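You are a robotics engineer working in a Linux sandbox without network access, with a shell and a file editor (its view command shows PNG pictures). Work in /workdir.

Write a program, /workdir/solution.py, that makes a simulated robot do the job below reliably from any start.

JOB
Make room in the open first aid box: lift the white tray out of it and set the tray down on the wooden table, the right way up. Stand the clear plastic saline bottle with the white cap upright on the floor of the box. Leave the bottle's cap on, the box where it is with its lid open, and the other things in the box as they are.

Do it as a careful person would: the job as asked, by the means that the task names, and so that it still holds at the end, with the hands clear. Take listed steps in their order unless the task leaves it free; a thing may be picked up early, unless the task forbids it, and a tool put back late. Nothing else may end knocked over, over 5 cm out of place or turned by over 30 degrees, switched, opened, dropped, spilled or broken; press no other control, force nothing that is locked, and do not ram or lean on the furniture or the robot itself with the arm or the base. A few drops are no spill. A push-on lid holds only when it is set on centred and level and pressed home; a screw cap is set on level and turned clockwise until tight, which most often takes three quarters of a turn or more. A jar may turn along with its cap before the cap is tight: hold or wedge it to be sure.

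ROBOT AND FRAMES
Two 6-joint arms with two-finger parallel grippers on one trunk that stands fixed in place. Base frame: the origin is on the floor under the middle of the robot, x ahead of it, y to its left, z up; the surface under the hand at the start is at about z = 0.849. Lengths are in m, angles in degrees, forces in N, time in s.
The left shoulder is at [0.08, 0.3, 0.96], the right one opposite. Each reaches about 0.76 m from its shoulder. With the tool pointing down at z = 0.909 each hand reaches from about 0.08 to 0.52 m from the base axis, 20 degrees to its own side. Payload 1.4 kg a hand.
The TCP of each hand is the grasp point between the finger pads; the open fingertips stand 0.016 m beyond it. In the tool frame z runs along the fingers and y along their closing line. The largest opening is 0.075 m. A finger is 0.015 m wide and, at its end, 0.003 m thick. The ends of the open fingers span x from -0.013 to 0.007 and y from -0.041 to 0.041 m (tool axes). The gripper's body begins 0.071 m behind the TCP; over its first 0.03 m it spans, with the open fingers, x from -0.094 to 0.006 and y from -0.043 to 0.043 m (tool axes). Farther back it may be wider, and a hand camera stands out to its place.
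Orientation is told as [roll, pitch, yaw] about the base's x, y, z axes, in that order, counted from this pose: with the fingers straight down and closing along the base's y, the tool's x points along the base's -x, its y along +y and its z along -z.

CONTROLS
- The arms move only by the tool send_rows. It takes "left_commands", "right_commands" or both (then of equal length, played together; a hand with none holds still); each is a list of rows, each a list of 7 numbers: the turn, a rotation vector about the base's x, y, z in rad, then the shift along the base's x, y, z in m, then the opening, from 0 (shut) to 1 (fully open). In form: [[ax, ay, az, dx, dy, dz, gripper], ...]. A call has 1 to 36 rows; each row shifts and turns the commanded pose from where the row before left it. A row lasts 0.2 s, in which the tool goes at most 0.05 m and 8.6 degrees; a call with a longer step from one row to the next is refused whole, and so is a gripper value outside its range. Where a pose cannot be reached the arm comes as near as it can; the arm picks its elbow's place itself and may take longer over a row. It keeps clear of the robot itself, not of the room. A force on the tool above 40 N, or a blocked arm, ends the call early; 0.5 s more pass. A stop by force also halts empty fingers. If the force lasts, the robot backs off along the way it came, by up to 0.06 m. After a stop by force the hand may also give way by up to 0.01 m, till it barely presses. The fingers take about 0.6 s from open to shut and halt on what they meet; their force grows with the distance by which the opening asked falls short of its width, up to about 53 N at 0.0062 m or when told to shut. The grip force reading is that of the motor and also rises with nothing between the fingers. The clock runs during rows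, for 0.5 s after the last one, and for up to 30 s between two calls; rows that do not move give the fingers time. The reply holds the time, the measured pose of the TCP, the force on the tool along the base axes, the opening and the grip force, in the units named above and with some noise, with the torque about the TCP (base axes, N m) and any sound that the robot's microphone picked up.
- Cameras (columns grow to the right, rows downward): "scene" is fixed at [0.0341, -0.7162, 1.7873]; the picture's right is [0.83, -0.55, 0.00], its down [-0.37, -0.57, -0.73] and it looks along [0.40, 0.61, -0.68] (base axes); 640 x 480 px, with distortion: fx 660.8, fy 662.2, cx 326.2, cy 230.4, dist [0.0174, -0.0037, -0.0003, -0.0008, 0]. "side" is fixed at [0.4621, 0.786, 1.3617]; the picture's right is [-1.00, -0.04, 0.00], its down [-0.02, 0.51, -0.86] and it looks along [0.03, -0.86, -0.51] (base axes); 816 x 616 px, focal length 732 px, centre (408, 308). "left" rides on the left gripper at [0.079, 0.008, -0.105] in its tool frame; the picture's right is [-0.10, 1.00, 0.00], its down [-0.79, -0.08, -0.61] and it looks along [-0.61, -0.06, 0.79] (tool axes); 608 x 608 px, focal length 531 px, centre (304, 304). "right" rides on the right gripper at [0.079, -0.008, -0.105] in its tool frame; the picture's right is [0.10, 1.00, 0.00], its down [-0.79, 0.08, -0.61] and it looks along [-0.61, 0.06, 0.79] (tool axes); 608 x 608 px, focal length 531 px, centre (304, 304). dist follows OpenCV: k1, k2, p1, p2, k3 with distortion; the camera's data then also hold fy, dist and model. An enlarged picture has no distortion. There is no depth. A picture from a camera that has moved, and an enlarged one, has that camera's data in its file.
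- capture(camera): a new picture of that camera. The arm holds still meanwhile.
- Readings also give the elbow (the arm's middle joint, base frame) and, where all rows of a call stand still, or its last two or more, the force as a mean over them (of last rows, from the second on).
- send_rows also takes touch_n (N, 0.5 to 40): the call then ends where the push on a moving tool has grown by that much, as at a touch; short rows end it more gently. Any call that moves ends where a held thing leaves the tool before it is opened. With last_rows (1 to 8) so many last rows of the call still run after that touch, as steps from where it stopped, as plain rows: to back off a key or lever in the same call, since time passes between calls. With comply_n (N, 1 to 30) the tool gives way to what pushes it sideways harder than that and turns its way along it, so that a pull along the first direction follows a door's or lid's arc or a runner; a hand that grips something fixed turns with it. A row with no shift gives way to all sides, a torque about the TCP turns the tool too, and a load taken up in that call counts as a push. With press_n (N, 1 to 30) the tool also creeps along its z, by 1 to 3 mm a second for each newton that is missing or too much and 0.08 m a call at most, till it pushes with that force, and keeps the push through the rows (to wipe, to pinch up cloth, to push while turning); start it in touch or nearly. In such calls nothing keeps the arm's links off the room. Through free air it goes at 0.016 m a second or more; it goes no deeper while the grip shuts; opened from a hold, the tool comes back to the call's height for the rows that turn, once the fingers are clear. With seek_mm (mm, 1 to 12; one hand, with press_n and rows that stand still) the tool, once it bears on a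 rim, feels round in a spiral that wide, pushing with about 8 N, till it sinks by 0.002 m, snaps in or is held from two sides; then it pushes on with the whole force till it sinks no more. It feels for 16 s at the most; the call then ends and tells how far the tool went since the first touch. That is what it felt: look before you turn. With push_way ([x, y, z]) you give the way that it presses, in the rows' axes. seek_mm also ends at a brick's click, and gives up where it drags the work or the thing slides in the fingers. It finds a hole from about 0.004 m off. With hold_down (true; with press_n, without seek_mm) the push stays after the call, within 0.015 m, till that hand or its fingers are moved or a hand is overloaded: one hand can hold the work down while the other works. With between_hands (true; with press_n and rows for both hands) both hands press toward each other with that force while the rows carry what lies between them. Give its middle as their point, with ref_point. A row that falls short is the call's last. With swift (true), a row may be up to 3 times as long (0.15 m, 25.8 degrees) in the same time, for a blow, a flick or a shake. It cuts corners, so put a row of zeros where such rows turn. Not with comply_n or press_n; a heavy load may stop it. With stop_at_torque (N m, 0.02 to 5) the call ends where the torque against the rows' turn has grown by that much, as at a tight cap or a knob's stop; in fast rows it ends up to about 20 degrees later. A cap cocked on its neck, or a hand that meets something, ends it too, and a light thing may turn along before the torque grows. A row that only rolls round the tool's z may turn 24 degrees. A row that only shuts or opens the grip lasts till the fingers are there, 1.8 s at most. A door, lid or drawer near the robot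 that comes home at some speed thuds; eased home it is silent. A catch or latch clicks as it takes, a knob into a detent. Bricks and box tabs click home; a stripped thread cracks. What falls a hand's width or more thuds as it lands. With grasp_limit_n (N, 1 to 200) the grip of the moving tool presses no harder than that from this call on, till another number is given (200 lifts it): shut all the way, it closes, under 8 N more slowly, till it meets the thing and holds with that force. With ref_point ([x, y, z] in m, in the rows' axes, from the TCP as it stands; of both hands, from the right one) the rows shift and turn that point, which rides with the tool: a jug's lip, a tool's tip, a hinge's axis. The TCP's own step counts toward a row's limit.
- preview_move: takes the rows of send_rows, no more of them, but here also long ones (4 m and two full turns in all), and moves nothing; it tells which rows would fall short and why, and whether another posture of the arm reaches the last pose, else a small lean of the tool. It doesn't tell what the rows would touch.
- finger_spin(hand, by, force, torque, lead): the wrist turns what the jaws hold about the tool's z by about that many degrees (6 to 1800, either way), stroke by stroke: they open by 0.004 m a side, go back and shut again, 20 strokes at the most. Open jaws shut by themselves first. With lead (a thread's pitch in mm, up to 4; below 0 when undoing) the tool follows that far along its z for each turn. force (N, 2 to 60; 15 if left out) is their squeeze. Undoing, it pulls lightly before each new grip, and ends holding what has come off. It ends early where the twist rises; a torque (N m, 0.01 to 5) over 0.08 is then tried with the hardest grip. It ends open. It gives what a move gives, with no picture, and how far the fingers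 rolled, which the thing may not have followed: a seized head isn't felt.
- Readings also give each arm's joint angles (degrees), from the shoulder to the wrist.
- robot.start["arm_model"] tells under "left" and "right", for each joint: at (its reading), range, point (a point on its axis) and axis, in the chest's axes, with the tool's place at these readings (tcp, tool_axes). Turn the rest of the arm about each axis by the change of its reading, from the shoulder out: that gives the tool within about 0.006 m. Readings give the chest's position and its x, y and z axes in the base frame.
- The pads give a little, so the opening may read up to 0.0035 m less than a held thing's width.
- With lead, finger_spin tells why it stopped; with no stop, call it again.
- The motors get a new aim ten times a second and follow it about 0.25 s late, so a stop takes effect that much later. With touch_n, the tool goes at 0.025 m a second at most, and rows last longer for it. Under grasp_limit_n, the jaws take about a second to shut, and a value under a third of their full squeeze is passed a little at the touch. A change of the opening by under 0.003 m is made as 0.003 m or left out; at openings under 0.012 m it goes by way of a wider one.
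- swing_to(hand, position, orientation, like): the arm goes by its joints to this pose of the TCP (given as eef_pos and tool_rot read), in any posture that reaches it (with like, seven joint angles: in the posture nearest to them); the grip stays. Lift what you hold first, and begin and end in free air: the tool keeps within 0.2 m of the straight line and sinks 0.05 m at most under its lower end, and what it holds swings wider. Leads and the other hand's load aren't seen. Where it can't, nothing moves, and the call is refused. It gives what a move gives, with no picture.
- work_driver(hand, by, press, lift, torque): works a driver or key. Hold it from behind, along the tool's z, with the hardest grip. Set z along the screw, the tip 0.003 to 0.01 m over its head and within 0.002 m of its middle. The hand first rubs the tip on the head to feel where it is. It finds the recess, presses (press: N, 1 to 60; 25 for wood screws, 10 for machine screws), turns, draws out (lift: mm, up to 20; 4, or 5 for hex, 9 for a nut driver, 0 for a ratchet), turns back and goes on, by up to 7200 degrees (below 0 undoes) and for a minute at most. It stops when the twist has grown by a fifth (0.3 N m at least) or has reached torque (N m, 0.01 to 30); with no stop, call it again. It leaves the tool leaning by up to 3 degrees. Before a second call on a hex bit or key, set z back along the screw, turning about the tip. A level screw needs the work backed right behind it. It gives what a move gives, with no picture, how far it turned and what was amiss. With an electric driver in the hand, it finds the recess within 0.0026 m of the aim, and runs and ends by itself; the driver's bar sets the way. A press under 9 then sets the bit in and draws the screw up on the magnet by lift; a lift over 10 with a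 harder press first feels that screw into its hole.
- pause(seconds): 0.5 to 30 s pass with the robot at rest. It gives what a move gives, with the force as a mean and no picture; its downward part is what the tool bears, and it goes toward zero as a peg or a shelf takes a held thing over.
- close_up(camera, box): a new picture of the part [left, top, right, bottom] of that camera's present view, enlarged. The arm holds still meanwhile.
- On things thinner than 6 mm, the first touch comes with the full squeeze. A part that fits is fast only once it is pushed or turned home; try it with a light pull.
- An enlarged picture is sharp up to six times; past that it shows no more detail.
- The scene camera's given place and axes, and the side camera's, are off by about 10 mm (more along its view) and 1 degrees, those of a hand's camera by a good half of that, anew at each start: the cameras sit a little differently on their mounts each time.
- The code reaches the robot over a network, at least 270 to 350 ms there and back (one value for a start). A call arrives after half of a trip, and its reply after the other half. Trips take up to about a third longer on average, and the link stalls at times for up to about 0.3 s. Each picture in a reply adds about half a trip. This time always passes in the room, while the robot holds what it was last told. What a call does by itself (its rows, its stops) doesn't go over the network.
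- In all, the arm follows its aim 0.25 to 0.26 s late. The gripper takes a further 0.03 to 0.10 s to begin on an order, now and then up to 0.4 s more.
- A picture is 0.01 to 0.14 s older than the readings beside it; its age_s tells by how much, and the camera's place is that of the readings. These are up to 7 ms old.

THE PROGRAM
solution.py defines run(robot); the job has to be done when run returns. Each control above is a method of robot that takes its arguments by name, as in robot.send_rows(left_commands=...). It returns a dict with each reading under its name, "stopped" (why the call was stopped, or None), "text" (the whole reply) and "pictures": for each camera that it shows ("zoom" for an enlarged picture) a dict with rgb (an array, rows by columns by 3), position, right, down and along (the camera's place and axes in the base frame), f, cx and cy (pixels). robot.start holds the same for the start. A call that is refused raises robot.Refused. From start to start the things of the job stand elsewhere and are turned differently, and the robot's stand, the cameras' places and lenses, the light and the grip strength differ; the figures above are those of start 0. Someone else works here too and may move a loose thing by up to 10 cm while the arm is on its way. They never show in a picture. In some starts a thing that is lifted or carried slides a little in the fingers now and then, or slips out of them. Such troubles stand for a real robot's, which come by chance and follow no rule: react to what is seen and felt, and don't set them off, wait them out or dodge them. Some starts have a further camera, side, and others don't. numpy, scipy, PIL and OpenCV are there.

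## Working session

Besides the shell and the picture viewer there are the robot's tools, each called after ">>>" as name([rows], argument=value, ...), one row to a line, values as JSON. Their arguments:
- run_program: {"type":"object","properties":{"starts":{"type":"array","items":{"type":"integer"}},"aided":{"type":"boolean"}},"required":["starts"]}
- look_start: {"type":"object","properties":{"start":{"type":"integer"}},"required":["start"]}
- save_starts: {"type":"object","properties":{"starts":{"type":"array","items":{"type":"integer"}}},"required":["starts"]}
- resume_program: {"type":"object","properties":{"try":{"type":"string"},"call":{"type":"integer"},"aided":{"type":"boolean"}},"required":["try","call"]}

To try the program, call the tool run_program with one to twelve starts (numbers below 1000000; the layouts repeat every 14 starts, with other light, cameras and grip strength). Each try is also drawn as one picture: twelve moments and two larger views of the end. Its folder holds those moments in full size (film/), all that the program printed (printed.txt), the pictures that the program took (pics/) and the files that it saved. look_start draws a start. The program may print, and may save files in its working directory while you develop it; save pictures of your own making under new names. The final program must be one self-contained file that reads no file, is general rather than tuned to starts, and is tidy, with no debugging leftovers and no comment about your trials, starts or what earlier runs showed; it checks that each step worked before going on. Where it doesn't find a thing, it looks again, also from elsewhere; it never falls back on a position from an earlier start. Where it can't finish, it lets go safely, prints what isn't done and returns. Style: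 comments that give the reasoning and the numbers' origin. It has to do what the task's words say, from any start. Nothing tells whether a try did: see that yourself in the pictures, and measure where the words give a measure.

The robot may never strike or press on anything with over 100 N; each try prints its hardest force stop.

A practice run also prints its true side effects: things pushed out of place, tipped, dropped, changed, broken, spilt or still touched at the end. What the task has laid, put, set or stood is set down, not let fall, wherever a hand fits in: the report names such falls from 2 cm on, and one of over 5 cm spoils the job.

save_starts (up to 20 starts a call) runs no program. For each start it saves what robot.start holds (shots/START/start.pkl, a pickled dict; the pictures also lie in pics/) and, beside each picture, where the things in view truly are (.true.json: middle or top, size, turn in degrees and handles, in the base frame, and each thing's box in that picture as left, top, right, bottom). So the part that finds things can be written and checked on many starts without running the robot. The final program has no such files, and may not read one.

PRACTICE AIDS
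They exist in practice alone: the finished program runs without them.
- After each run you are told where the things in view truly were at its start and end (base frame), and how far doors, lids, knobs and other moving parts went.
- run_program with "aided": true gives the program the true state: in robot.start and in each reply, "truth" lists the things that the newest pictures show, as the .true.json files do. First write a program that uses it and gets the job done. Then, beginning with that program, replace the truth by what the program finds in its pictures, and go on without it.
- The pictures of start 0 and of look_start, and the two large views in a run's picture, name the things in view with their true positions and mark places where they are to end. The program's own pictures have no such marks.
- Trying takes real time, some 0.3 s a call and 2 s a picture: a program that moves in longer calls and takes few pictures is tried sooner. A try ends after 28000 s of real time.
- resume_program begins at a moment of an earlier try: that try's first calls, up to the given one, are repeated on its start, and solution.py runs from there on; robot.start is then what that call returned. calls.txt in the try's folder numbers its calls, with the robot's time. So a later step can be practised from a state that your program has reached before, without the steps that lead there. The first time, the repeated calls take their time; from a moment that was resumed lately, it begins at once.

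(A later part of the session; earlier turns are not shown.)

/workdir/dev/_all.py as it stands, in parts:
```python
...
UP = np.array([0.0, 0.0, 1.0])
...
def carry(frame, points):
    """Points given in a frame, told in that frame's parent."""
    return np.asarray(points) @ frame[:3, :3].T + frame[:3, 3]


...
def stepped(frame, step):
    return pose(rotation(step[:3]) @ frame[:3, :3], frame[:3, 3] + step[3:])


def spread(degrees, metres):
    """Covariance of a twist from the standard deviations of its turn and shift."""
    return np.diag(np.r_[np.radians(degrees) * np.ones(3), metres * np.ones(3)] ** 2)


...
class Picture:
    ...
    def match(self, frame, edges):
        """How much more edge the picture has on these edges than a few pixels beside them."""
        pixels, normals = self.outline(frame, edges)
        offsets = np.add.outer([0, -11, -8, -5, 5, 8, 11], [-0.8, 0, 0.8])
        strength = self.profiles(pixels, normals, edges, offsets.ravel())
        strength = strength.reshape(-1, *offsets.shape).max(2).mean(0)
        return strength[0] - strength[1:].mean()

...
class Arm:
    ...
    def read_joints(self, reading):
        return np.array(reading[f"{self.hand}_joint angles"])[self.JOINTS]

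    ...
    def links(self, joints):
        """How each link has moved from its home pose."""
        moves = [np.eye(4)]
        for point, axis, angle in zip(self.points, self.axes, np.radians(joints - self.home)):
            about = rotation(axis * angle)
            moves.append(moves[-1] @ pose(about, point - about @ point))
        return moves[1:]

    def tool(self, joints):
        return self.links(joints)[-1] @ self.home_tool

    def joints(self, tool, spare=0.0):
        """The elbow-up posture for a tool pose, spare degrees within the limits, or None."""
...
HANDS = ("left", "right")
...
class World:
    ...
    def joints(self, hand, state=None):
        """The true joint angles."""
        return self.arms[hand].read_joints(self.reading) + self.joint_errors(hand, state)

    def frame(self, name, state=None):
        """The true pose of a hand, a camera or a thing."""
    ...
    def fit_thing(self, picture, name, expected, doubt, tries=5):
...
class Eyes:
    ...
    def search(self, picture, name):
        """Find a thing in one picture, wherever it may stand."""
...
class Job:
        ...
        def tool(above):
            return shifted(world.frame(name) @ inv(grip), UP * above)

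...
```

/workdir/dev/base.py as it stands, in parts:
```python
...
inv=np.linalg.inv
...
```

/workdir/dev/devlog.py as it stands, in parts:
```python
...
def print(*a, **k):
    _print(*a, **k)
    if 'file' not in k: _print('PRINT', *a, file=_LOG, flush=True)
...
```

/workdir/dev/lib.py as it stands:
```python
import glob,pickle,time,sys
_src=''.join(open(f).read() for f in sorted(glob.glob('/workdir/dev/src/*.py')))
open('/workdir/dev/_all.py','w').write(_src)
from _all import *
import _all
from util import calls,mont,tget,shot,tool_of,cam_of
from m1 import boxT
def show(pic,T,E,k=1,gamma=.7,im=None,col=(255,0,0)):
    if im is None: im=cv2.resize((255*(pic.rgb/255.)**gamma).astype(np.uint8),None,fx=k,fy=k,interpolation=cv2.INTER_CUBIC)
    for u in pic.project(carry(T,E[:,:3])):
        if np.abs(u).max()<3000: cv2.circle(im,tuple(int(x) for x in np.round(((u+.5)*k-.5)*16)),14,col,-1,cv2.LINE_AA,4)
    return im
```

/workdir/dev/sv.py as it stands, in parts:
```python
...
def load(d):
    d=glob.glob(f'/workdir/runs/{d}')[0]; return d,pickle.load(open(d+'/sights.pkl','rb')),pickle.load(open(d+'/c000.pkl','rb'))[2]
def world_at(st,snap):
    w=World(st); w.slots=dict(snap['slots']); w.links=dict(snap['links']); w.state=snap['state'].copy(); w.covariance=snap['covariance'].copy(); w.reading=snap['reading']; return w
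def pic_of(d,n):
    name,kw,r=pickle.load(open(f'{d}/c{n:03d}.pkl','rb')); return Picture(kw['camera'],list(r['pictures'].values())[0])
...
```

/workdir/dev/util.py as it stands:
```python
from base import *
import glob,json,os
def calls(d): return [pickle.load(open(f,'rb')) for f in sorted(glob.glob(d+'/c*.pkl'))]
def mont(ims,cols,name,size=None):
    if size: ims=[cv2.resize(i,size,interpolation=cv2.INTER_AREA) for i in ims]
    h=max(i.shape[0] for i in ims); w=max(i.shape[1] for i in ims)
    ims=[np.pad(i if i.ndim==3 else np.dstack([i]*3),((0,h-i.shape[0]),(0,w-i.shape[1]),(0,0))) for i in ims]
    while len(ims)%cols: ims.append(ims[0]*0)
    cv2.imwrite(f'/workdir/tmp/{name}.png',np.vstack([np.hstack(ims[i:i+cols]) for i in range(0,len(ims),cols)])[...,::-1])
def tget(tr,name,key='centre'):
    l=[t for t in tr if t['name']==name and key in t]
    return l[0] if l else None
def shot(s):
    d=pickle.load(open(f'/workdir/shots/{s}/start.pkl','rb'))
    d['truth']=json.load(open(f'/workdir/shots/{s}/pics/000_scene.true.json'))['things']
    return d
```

View /workdir/tmp/a.png

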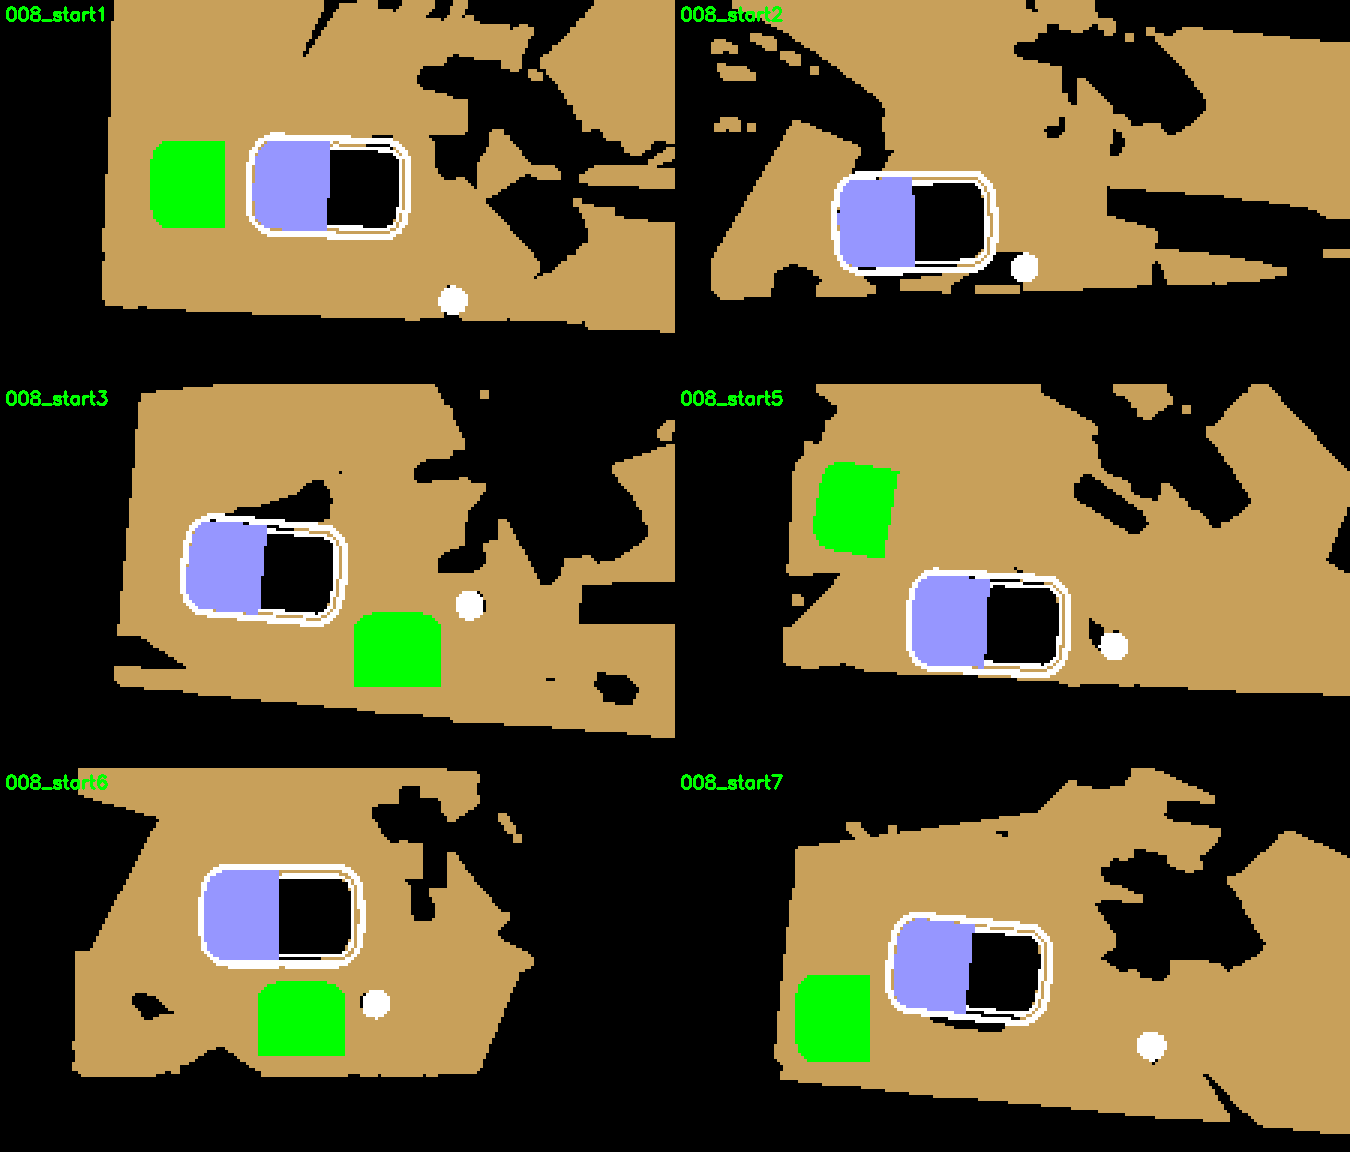

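```bash
cd /workdir/runs; for s in 3 5; do awk '/PLAN tray/{f=1} f' 008_start$s/log.txt | cut -c1-170 | grep -v "box@table None" | awk '/fingers<pick/{n++} n>=2' | head -32; echo; done;  awk '/PLAN bottle/{f=1} f' 008_start1/log.txt | cut -c1-170 | grep -v "box@table None" | grep -v "^\[.*\(capture\|close_up\)" | awk '/fingers<pick/{n++} n>=2' | head -62
```

```text
[35] send_rows fingers<pick<step<run left n=4 t=81.8 F=[-0.5, -0.7, 0.9] gap=0.002 gf=22.4 
[36] send_rows straight left n=15 t=85.6 F=[-4.3, 0.9, -2.4] gap=0.002 gf=21.8 
     miss [ 0.3  0.6 -0.2 -0.9  1.4 -2.5] q [ 20.  14.  84.  39. 100.  10.] lead [ 0.1  0.4 -0.9  0.4  0.5  0.4] at [ 506.1  161.9 1034.7]
[37] capture look<check_load left
   sight#18 left box@table True q=0.53 rel [ 0.1 -0.1  0.1  0.6  1.7  0.8] now [545.4 123.7 860.8] yaw -5.6 tilt 0.4 0.4s
   sight#19 left tray@left True q=0.45 rel [ 0.3 -0.5  0.6  2.3  0.7 -0.2] now [ 551.9  182.6 1009.3] yaw -5.4 tilt 0.7 0.1s
[38] close_up look<check_load scene
   sight#20 scene tray@left True q=0.46 rel [-0.1  0.1 -0.7 -0.8  1.6  1.4] now [ 551.3  183.7 1010.5] yaw -6.2 tilt 0.6 0.5s
[39] close_up look<check_load side
   sight#21 side tray@left True q=0.40 rel [-0.5  0.2 -0.2 -0.1  0.7 -0.1] now [ 551.2  183.7 1010. ] yaw -6.3 tilt 0.7 0.7s
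PRINT the left arm has no free way
[40] capture recover<run left
[41] capture recover<run scene
[42] capture recover<run side
[43] send_rows straight left n=6 t=94.4 F=[-4.0, 2.2, -3.5] gap=0.002 gf=22.0 
     miss [-0.1  0.3  0.2  0.  -0.2 -1. ] q [20. 16. 75. 47. 99. 10.] lead [ 0.1  0.4 -0.7  0.1  0.5  0.1] at [ 505.4  160.7 1063.2]
[44] capture recover<run right
[45] capture recover<run scene
[46] capture recover<run side
PRINT ove exception, another exception occurred:

Traceback (most recent call last):
  File "solution.py", line 1501, in run
    try: _run(_Robot(robot))
         ~~~~^^^^^^^^^^^^^^^
  File "solution.py", line 1426, in run
    job.recover()
    ~~~~~~~~~~~^^
  File "solution.py", line 1410, in recover
    body.move(hand, shifted(world.frame(hand), UP * 0.03))
    ~~~~~~~~~^^^^^^^^^^^^^^^^^^^^^^^^^^^^^^^^^^^^^^^^^^^^^
  File "solution.py", line 1058, in move

[37] send_rows fingers<pick<step<run left n=4 t=87.0 F=[3.5, -2.9, 1.6] gap=0.002 gf=23.4 
[38] send_rows straight left n=15 t=90.9 F=[-2.6, 2.8, -2.3] gap=0.002 gf=23.1 
     miss [-0.3  0.2 -0.1 -4.   0.7  1.4] q [ 36.  14.  81.  53. 109.  27.] lead [ 0.2  0.7 -1.   0.3  0.2  0.1] at [ 424.2   78.8 1028.9]
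[39] capture look<check_load left
   sight#19 left tray@left True q=0.36 rel [ 0.2  0.1  0.5  3.1 -0.9  0.1] now [ 458.   102.5 1005.8] yaw -2.6 tilt 0.6 0.5s
[40] close_up look<check_load scene
   sight#20 scene tray@left True q=0.40 rel [-0.3 -0.5 -0.4 -0.3  1.3  1.9] now [ 457.9  103.5 1008.7] yaw -3.0 tilt 0.5 0.5s
[41] close_up look<check_load side
   sight#21 side tray@left True q=0.39 rel [-0.2  0.4  0.2 -1.2  1.1 -1.9] now [ 456.5  104.2 1007.9] yaw -2.8 tilt 0.3 0.6s
PRINT no place for the tray is within reach
[42] capture recover<run left
[43] capture recover<run scene
[44] capture recover<run side
[45] send_rows straight left n=6 t=98.0 F=[-3.5, 3.4, -4.2] gap=0.002 gf=23.2 
     miss [ 0.1  0.3 -0.1  0.2 -0.6 -3. ] q [ 36.  16.  72.  61. 109.  27.] lead [ 0.2  0.7 -1.4  0.5  0.3  0.1] at [ 423.3   79.2 1058.1]
[46] capture recover<run right
[47] capture recover<run scene
[48] capture recover<run side
[49] send_rows straight right n=6 t=101.8 F=[-1.3, -2.1, -2.8] gap=0.075 gf=0.1 
     miss [ 0.  -0.1  0.4  0.1  1.  -0.9] q [  46.   -1.   81.   89.  113. -101.] lead [ 0.1  0.3 -0.8  0.7  0.6 -0. ] at [ 339.8 -165.3 1120.3]
PRINT no place for the tray is within reach
[50] capture recover<run left
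[51] capture recover<run scene
[52] capture recover<run side
[53] send_rows straight left n=6 t=105.9 F=[-4.9, 3.6, -5.1] gap=0.002 gf=22.3 
     miss [-0.1 -0.1 -0.   0.2 -0.3  0.7] q [ 36.  19.  61.  69. 109.  27.] lead [ 0.2  0.7 -1.2  0.5  0.3  0.1] at [ 423.6   78.8 1088.8]
[54] capture recover<run right
[55] capture recover<run scene
[56] capture recover<run side
PRINT ove exception, another exception occurred:

Traceback (most recent call last):

[86] send_rows fingers<pick<step<run right n=4 t=191.4 F=[0.7, -0.1, 0.5] gap=0.0269 gf=18.4 
[87] send_rows straight right n=15 t=195.3 F=[1.9, -1.3, -4.0] gap=0.0269 gf=17.6 
     miss [ -0.6   2.   -0.1  -6.3  -2.3 -11.1] q [ 18. -42. 148.   1.  88.  -0.] lead [ 0.1 -0.4 -1.6 -1.3  0.2 -0.2] at [ 356.2 -196.8 1034.3]
[88] send_rows straight right n=5 t=197.1 F=[-1.4, -0.6, -2.8] gap=0.0269 gf=18.6 
     miss [-0.1  0.1  0.   1.8  0.2  0.7] q [ 18. -40. 147.  -1.  88.  -0.] lead [ 0.3 -0.4 -1.1 -2.2  0.3 -0.1] at [ 364.2 -194.3 1046.1]
   sight#50 right box@table True q=0.27 rel [ 1.6 -0.9  0.4  1.2  7.8 11.1] now [549.9  15.1 853.8] yaw -2.0 tilt 0.4 0.4s
   sight#51 right bottle@right True q=0.46 rel [-0.2 -1.   0.   1.8  0.2  0. ] now [ 365.  -199.4  912.3] yaw -0.0 tilt 1.4 0.1s
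   sight#52 scene bottle@right True q=0.44 rel [ 0.3 -0.3 -0.3  0.5  1.4 -0.4] now [ 365.3 -198.2  911.9] yaw -0.3 tilt 1.2 0.4s
   sight#53 side bottle@right True q=0.45 rel [-0.1  0.2  1.2 -2.   2.2  3. ] now [ 364.3 -196.3  913.7] yaw 1.0 tilt 1.1 0.6s
   route [  0. -12.] [0. 0.] 0.1s
[92] send_rows travel right n=30 t=206.9 F=[-5.4, -6.5, -5.5] gap=0.0269 gf=18.5 
     miss [ 0.6  0.5 -0.2 -1.7  2.4 -3.4] q [ 44.  41.  45.  23. 115.   9.] lead [ 0.3  0.1 -1.5 -1.2  0.8  0.2] at [ 563.7   90.6 1126.5]
   sight#55 right bottle@right True q=0.46 rel [-0.1 -0.   0.  -0.3 -0.5 -0.5] now [561.4  91.9 996.6] yaw -2.4 tilt 0.6 0.5s
   sight#56 scene bottle@right True q=0.50 rel [-1.1 -0.  -0.3 -1.8 -7.9 -1.7] now [559.2  85.3 997.1] yaw -2.8 tilt 1.2 0.4s
   sight#57 side bottle@right True q=0.43 rel [ 0.  -1.7  2.5 -6.4  7.4 13.9] now [ 553.    93.1 1011.4] yaw -0.3 tilt 1.4 0.6s
[96] send_rows straight right n=5 t=211.7 F=[2.7, 2.6, 1.0] gap=0.0269 gf=17.8 
     miss [ 0.  -0.2 -0.3  1.2 -1.9  2.1] q [ 43.  43.  40.  26. 116.   9.] lead [-0.1  0.1 -1.  -1.5  0.6  0.3] at [ 572.5   82.2 1126.6]
[97] send_rows straight right n=13 t=215.1 F=[5.2, 5.2, -0.9] gap=0.0269 gf=18.5 
     miss [-0.3  0.7 -0.3  1.2  0.8 -9.7] q [ 43.  39.  62.   9. 116.  10.] lead [-0.  -1.7 -0.  -2.5  0.3  0.1] at [ 572.5   85.  1054.7]
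[98] send_rows straight right n=4 t=216.7 F=[1.8, 1.6, -3.2] gap=0.0269 gf=18.2 
     miss [-0.3  0.3  0.   0.5 -0.6 -5.7] q [ 43.  39.  63.   8. 116.   9.] lead [ 0.1 -1.9 -0.8 -2.   0.3 -0.1] at [ 571.9   83.6 1058.8]
[99] send_rows straight right n=3 t=218.1 F=[-0.2, -0.6, -5.1] gap=0.0269 gf=18.1 
     miss [ 0.4 -0.3  0.1  0.2  0.6  4.5] q [ 43.  38.  62.   9. 116.  10.] lead [ 0.2 -1.7 -0.8 -1.8  0.5 -0.1] at [ 571.5   84.8 1068.9]
[100] send_rows straight right n=3 t=219.5 F=[5.1, 4.2, 0.3] gap=0.0269 gf=18.1 
     miss [ 0.3 -0.4  0.  -0.5  0.7  4.4] q [ 43.  38.  62.   9. 116.   9.] lead [ 0.1 -1.4 -0.3 -1.8  0.6 -0.2] at [ 570.8   84.9 1068.8]
   sight#59 right bottle@right True q=0.48 rel [-0.1  0.4  0.9  3.  -5.3 -8.7] now [564.2  89.3 945.1] yaw -0.9 tilt 0.3 0.4s
   sight#60 scene bottle@right True q=0.57 rel [-0.1  0.   0.2 -0.2 -0.8 -0.4] now [564.1  88.6 944.7] yaw -0.7 tilt 0.2 0.4s
   sight#61 side bottle@right True q=0.53 rel [-0.  -0.2  0.5 -1.2  1.6  2.1] now [562.9  90.1 946.8] yaw -0.2 tilt 0.3 0.6s
[104] send_rows straight right n=4 t=224.0 F=[-4.3, -4.4, -2.7] gap=0.0269 gf=18.1 
     miss [ 0.5 -0.5  0.5 -2.   0.7  7.8] q [ 44.  38.  59.  10. 118.  10.] lead [ 0.3  0.3 -1.2 -1.   0.9  0.3] at [ 565.4   90.  1081.6]
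[105] send_rows straight right n=4 t=225.6 F=[-1.8, -1.3, -2.0] gap=0.0269 gf=18.3 
     miss [-0.4  0.4 -0.1 -0.5  0.4 -2.3] q [ 44.  40.  59.  11. 119.  10.] lead [ 0.1 -0.  -0.7 -1.7  0.8  0.2] at [ 566.9   89.8 1071.5]
[106] send_rows straight right n=10 t=228.4 F=[0.4, 0.6, -0.2] gap=0.0269 gf=18.0 
     miss [-0.2  0.4 -0.3 -0.4 -0.5 -4.8] q [ 44.  39.  70.   0. 119.  10.] lead [-0.  -0.4  0.  -2.7  0.4  0.1] at [ 567.1   88.8 1024. ]
[107] send_rows straight right n=3 t=229.8 F=[-1.2, -1.5, -3.3] gap=0.0269 gf=18.3 
     miss [-0.2  0.2 -0.1  0.   0.  -3.8] q [ 44.  39.  70.   0. 119.  10.] lead [-0.1 -0.8 -0.4 -2.4  0.1 -0.1] at [ 567.4   89.4 1024.9]
[108] send_rows straight right n=3 t=231.2 F=[-0.4, -0.4, -2.5] gap=0.0269 gf=18.4 
     miss [-0.1  0.1 -0.   0.7 -0.2 -3.1] q [ 44.  39.  70.   0. 118.  10.] lead [-0.1 -1.2 -0.8 -2.   0.1 -0.1] at [ 568.1   89.2 1025.6]
   sight#62 right box@table True q=0.32 rel [-0.5  0.   0.1  0.2 -1.9  0.5] now [549.   16.3 856.3] yaw -2.2 tilt 0.4 0.4s
   sight#63 right bottle@right True q=0.48 rel [ 0.1  0.1 -0.4  0.1 -0.1 -0.3] now [563.9  90.8 895.6] yaw -2.8 tilt 0.3 0.1s
   sight#64 scene bottle@right True q=0.55 rel [-0.2 -0.   0.3  0.1 -1.  -0.3] now [563.9  89.9 895.4] yaw -2.4 tilt 0.4 0.4s
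   sight#65 side bottle@right True q=0.55 rel [ 0.  -0.3  0.3 -0.9  0.9  1.4] now [563.2  90.8 896.5] yaw -2.1 tilt 0.3 0.6s
[112] send_rows straight right n=7 t=236.3 F=[-2.1, -1.5, -1.6] gap=0.0269 gf=18.8 
     miss [ 0.4 -0.5  0.3 -0.6  0.2  7.1] q [ 44.  40.  74.  -5. 119.  11.] lead [-0.1  0.1 -0.5 -2.   0.6  0.1] at [ 567.1   90.1 1007.9]
[113] send_rows straight right n=4 t=237.9 F=[-2.2, -2.4, -1.4] gap=0.0269 gf=18.9 
     miss [-0.1  0.1  0.1  0.2  0.4 -3.3] q [ 44.  41.  74.  -5. 119.  11.] lead [-0.1 -0.2 -0.8 -1.6  0.8  0.3] at [568.   90.3 997.6]
[114] send_rows straight right n=3 t=239.3 F=[-1.3, -1.6, -2.7] gap=0.0269 gf=18.0 
     miss [-0.2  0.  -0.2  0.3 -0.6 -2.5] q [ 44.  41.  74.  -5. 119.  11.] lead [-0.1 -0.6 -1.  -1.2  0.5  0.4] at [568.   89.3 998.4]
   sight#66 right box@table False q=0.22 rel [ 0. -0.  0.  0.  0. -0.] now [549.2  16.3 856.2] yaw -2.2 tilt 0.4 0.4s
   sight#67 right bottle@right None q=-1.00 rel [-0. -0.  0. -0. -0.  0.] now [564.3  88.8 868.3] yaw -2.7 tilt 0.6 0.0s
   sight#68 scene bottle@right True q=0.43 rel [ 0.1  0.2  0.4 -1.4  1.7 -1.1] now [563.   90.5 867.4] yaw -2.4 tilt 0.6 0.3s
   sight#69 side bottle@right True q=0.48 rel [-0.  -0.3 -0.6  0.4 -0.   2.2] now [563.5  90.3 869.3] yaw -3.0 tilt 0.5 0.6s
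[118] send_rows straight right n=3 t=243.4 F=[-0.2, 0.7, -1.7] gap=0.0269 gf=18.3 
     miss [ 0.3  0.1  0.  -0.1  1.6  2.5] q [ 44.  41.  74.  -5. 118.  11.] lead [-0.4 -0.7 -0.1 -2.2  0.1 -0. ] at [567.8  91.2 999.2]
[119] send_rows straight right n=3 t=244.8 F=[2.4, 3.3, -1.4] gap=0.0269 gf=18.4 
     miss [-0.1  0.1 -0.1  0.8 -1.1 -1. ] q [ 44.  41.  75.  -6. 118.  10.] lead [-0.3 -0.8 -0.1 -2.3  0.2 -0.2] at [568.7  88.6 995.8]
[120] send_rows straight right n=7 t=247.0 F=[0.9, 0.6, 0.2] gap=0.0269 gf=17.8 
     miss [ 0.4 -0.4 -0.  -0.2 -0.8  5.1] q [ 44.  41.  77.  -9. 118.  11.] lead [-0.1  0.1 -0.4 -2.   0.3 -0.2] at [567.6  88.9 986.9]
PRINT touch 0.007 [-0.2 -0.8 -1.8]
   sight#70 right box@table False q=0.09 rel [ 0. -0. -0.  0. -0. -0.] now [549.3  16.2 856.2] yaw -2.2 tilt 0.4 0.4s
   sight#71 right bottle@right None q=-1.00 rel [0. 0. 0. 0. 0. 0.] now [564.8  89.9 856.9] yaw -2.5 tilt 0.3 0.0s
   sight#72 scene bottle@right True q=0.52 rel [-6.4 -4.3 -1.   6.8 -9.  -4. ] now [571.2  80.6 852.9] yaw -3.3 tilt 7.8 0.3s
```

```bash
cd /workdir/dev; export OMP_NUM_THREADS=1 OPENBLAS_NUM_THREADS=1; cat > fr.py <<'E'
from sv import *
import re
rows=[]
for d in sorted(glob.glob('/workdir/runs/0*'))[1:]:
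    try: L=open(d+'/log.txt').read().split('\n')
    except: continue
    st=pickle.load(open(d+'/c000.pkl','rb'))[2]; arms={h:Arm(h,st) for h in HANDS}; prev=st
    for l,m in zip(L,L[1:]):
        g=re.match(r'\[(\d+)\] send_rows (\S+) (\w+)',l)
        if not g: continue
        name,kw,r=pickle.load(open(f'{d}/c{int(g[1]):03d}.pkl','rb')); h=g[3]; a=arms[h]
        if 'lead' in m and 'miss' in m:
            lead=np.array(re.search(r'lead \[(.*?)\]',m)[1].split(),float); q=a.read_joints(r); q0=a.read_joints(prev)
            # direction of the aim over the last rows
            R=np.array(kw[h+'_commands']); T=a.tool(q+lead); Q=[q+lead]
            for row in R[::-1]:
                T=stepped(T,-row[:6]); j=a.joints(T,-30)
                if j is not None: Q.append(j)
            Q=np.array(Q[::-1]); s=np.zeros(6)
            for x,y in zip(Q,Q[1:]): s=np.clip(s+(y-x),-1.5,1.5)
            dr=np.where((np.abs(s)>1.45)&(np.abs(q-q0)>.4),np.sign(s),0)
            gap=r[h+'_finger_gap']; gf=r[h+'_gripper_force']
            rows.append((d[14:],h,q,lead,dr,0 if gf<5 else 1 if gap<.01 else 2,a))
        prev=r
pickle.dump(rows,open('fr.pkl','wb')); print(len(rows))
E
python3 fr.py; cat > fr2.py <<'E'
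from lib import *
np.set_printoptions(precision=2,suppress=True,linewidth=200)
rows=pickle.load(open('fr.pkl','rb'))
def lever(a,q,P):
    L=a.links(q); return np.array([ (L[k][:3,:3]@a.axes[k])@np.cross(P-carry(L[k],a.points[k]),-UP) for k in range(6)])
for j in range(6):
    X=[];y=[];G=[]
    for d,h,q,lead,dr,ld,a in rows:
        if dr[j]==0: continue
        T=a.tool(q); lt=lever(a,q,T[:3,3])[j]; lw=lever(a,q,carry(T,(-.044,0,-.15)))[j]
        X.append([1,lw,lt*(ld==1),lt*(ld==2),dr[j],dr[j]*abs(lw),dr[j]*abs(lt)*(ld==2)]); y.append(lead[j]); G.append(d+h)
    X=np.array(X);y=np.array(y);G=np.array(G); c=np.linalg.lstsq(X,y,rcond=1e-4)[0]; e=y-X@c
    print(j,len(y),c,'rms',e.std().round(2),'fric by run',np.array([np.mean((e*X[:,4])[G==g]) for g in sorted(set(G)) if (G==g).sum()>8]))
E
python3 fr2.py; python3 sv.py 008_start1 68 72 73 57 59 75
```

```text
308
0 82 [0.06 0.   0.   0.   0.16 0.   0.  ] rms 0.3 fric by run [ 0.23  0.15 -0.11]
1 171 [ 0.09 -0.46  0.07 -0.9   0.08  1.39  0.29] rms 0.28 fric by run [-0.02  0.03 -0.11 -0.04  0.12  0.08  0.06 -0.02 -0.02]
2 213 [ 0.71 -2.75 -0.41 -2.02 -0.81  4.35 -0.24] rms 0.59 fric by run [-0.09 -0.26 -0.   -0.02 -0.02  0.38  0.06  0.23  0.16 -0.1  -0.24]
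3 211 [-0.1   2.81 -1.89 -8.68  0.17  6.37 -1.36] rms 0.59 fric by run [ 0.13 -0.25 -0.16  0.04 -0.15  0.17 -0.02 -0.01  0.09 -0.02  0.42]
4 84 [ 0.06 -1.29 -4.84 68.97  0.11 36.32 93.01] rms 0.3 fric by run [-0.02 -0.02  0.02]
5 76 [ -0.02  -0.08 131.27  42.25   0.3   -1.77  32.37] rms 0.22 fric by run [-0.07  0.14]
```

View /workdir/tmp/a.png

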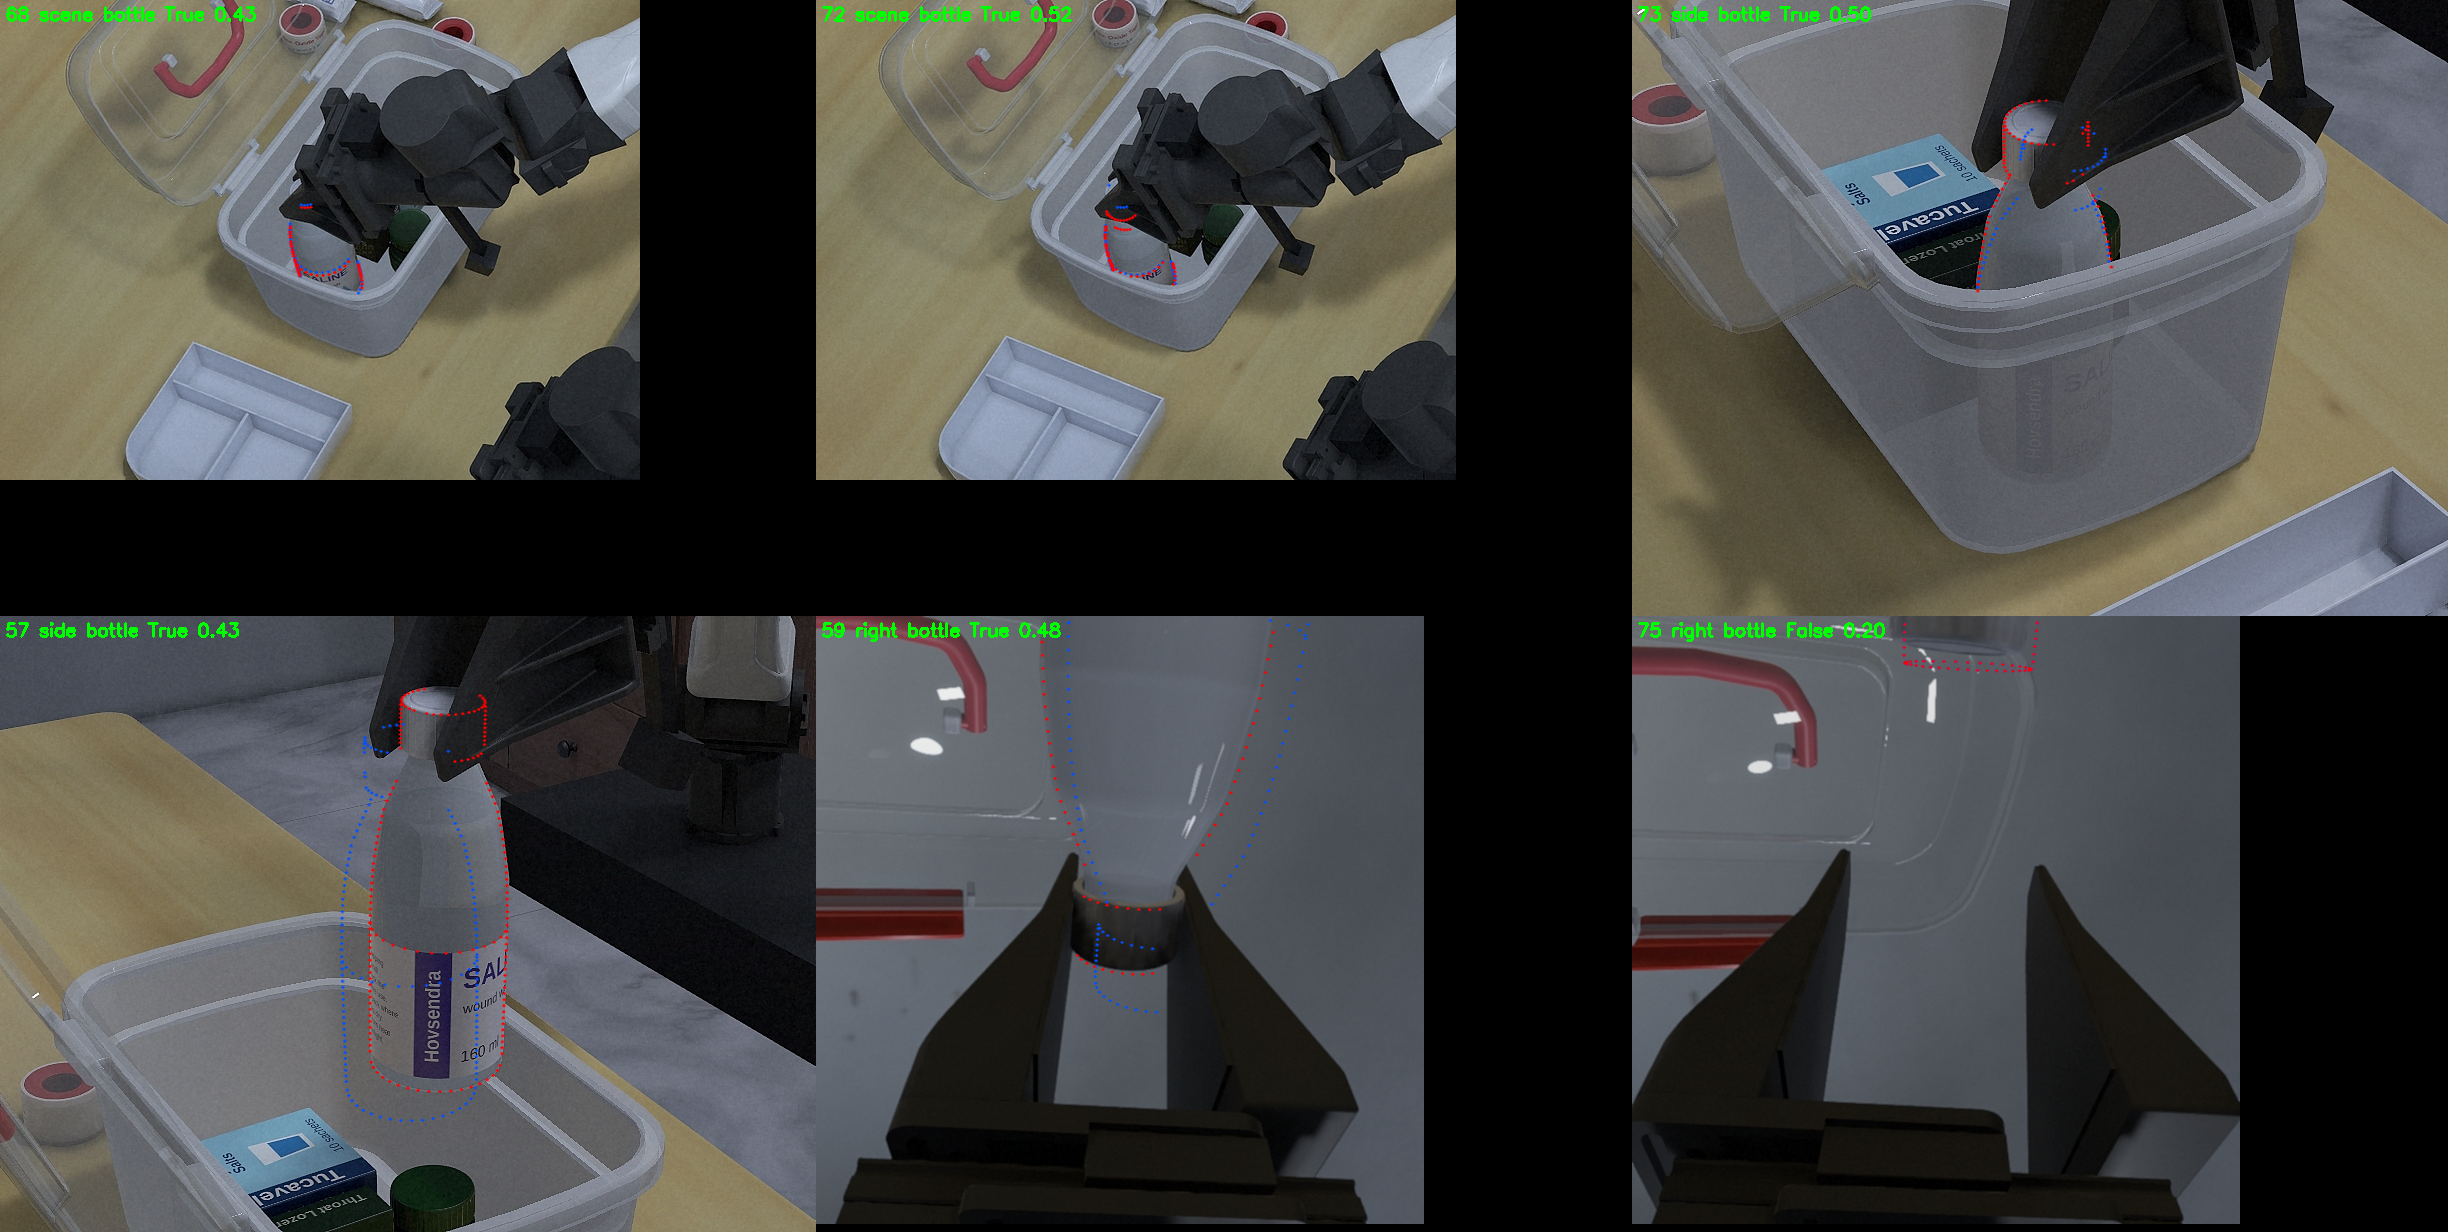

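```bash
cd /workdir/dev; export OMP_NUM_THREADS=1 OPENBLAS_NUM_THREADS=1; grep -n "def boxT" -A6 m1.py; grep -n "def tget" -A6 util.py; cat > ds.py <<'E'
# ds.py runs : refit all sights -> dataset
from sv import *
for r in sys.argv[1:]:
    d,S,st=load(r); D=[]
    # motion history for backlash
    hist={}; Q={h:[] for h in HANDS}; arms={h:Arm(h,st) for h in HANDS}; fk=0
    for f in sorted(glob.glob(d+'/c*.pkl')):
        nm,kw,rep=pickle.load(open(f,'rb'))
        if 'left_joint angles' in rep:
            for h in HANDS: Q[h].append(arms[h].read_joints(rep)); fk=max(fk,norm(arms[h].tool(Q[h][-1])[:3,3]-rep[h+'_eef_pos']))
        hist[int(f[-7:-4])]={h:np.array(Q[h]) for h in HANDS}
    for i,(n,cam,name,ok,b,a,q) in enumerate(S):
        if not ok or n is None: continue
        pic=pic_of(d,n); w=world_at(st,a); E=inv(w.frame(cam+' camera'))@w.frame(name)
        fit=w.fit_thing(pic,name,E,spread(3,.01),0)
        if fit is None: continue
        D.append(dict(i=i,n=n,cam=cam,name=name,parent=w.links[name][0],link=w.links[name][1],E=E,q=fit[0],H=fit[1],g=fit[2],reading=a['reading'],hist=hist[n],load={h:w.load(h) for h in HANDS}))
    pickle.dump((st,D),open(f'/workdir/tmp/ds_{r}.pkl','wb')); print(r,len(D),'fk',fk)
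E
(python3 ds.py 006_start0 008_start{1,2,3} & python3 ds.py 008_start{5,6,7}; wait)
```

```text
19:def boxT(tr):
20-    t=tget(tr,'first aid box'); R=Rz(t['yaw']+90)
21-    return pose(R,np.array([*t['centre'][:2],t['foot_top_z'][0]])-R@[0.003,0,0])
22-def draw(p,Tc,P,col=(255,0,0),im=None,k=1):
23-    if im is None: im=cv2.resize(np.clip(p['rgb']*1.3,0,255).astype(np.uint8),None,fx=k,fy=k,interpolation=cv2.INTER_CUBIC)
24-    ok=app(inv(Tc),P)[:,2]>0.01
25-    for u in project(p,Tc,P[ok]):
10:def tget(tr,name,key='centre'):
11-    l=[t for t in tr if t['name']==name and key in t]
12-    return l[0] if l else None
13-def shot(s):
14-    d=pickle.load(open(f'/workdir/shots/{s}/start.pkl','rb'))
15-    d['truth']=json.load(open(f'/workdir/shots/{s}/pics/000_scene.true.json'))['things']
16-    return d
008_start5 19 fk 0.0006806150188463046
008_start6 65 fk 0.0009576332036866291
008_start7 42 fk 0.00067213603877125
006_start0 73 fk 0.0011484704906376622
008_start1 65 fk 0.0010956763205006387
008_start2 30 fk 0.0007353934978855944
008_start3 22 fk 0.0009221157608995568
```

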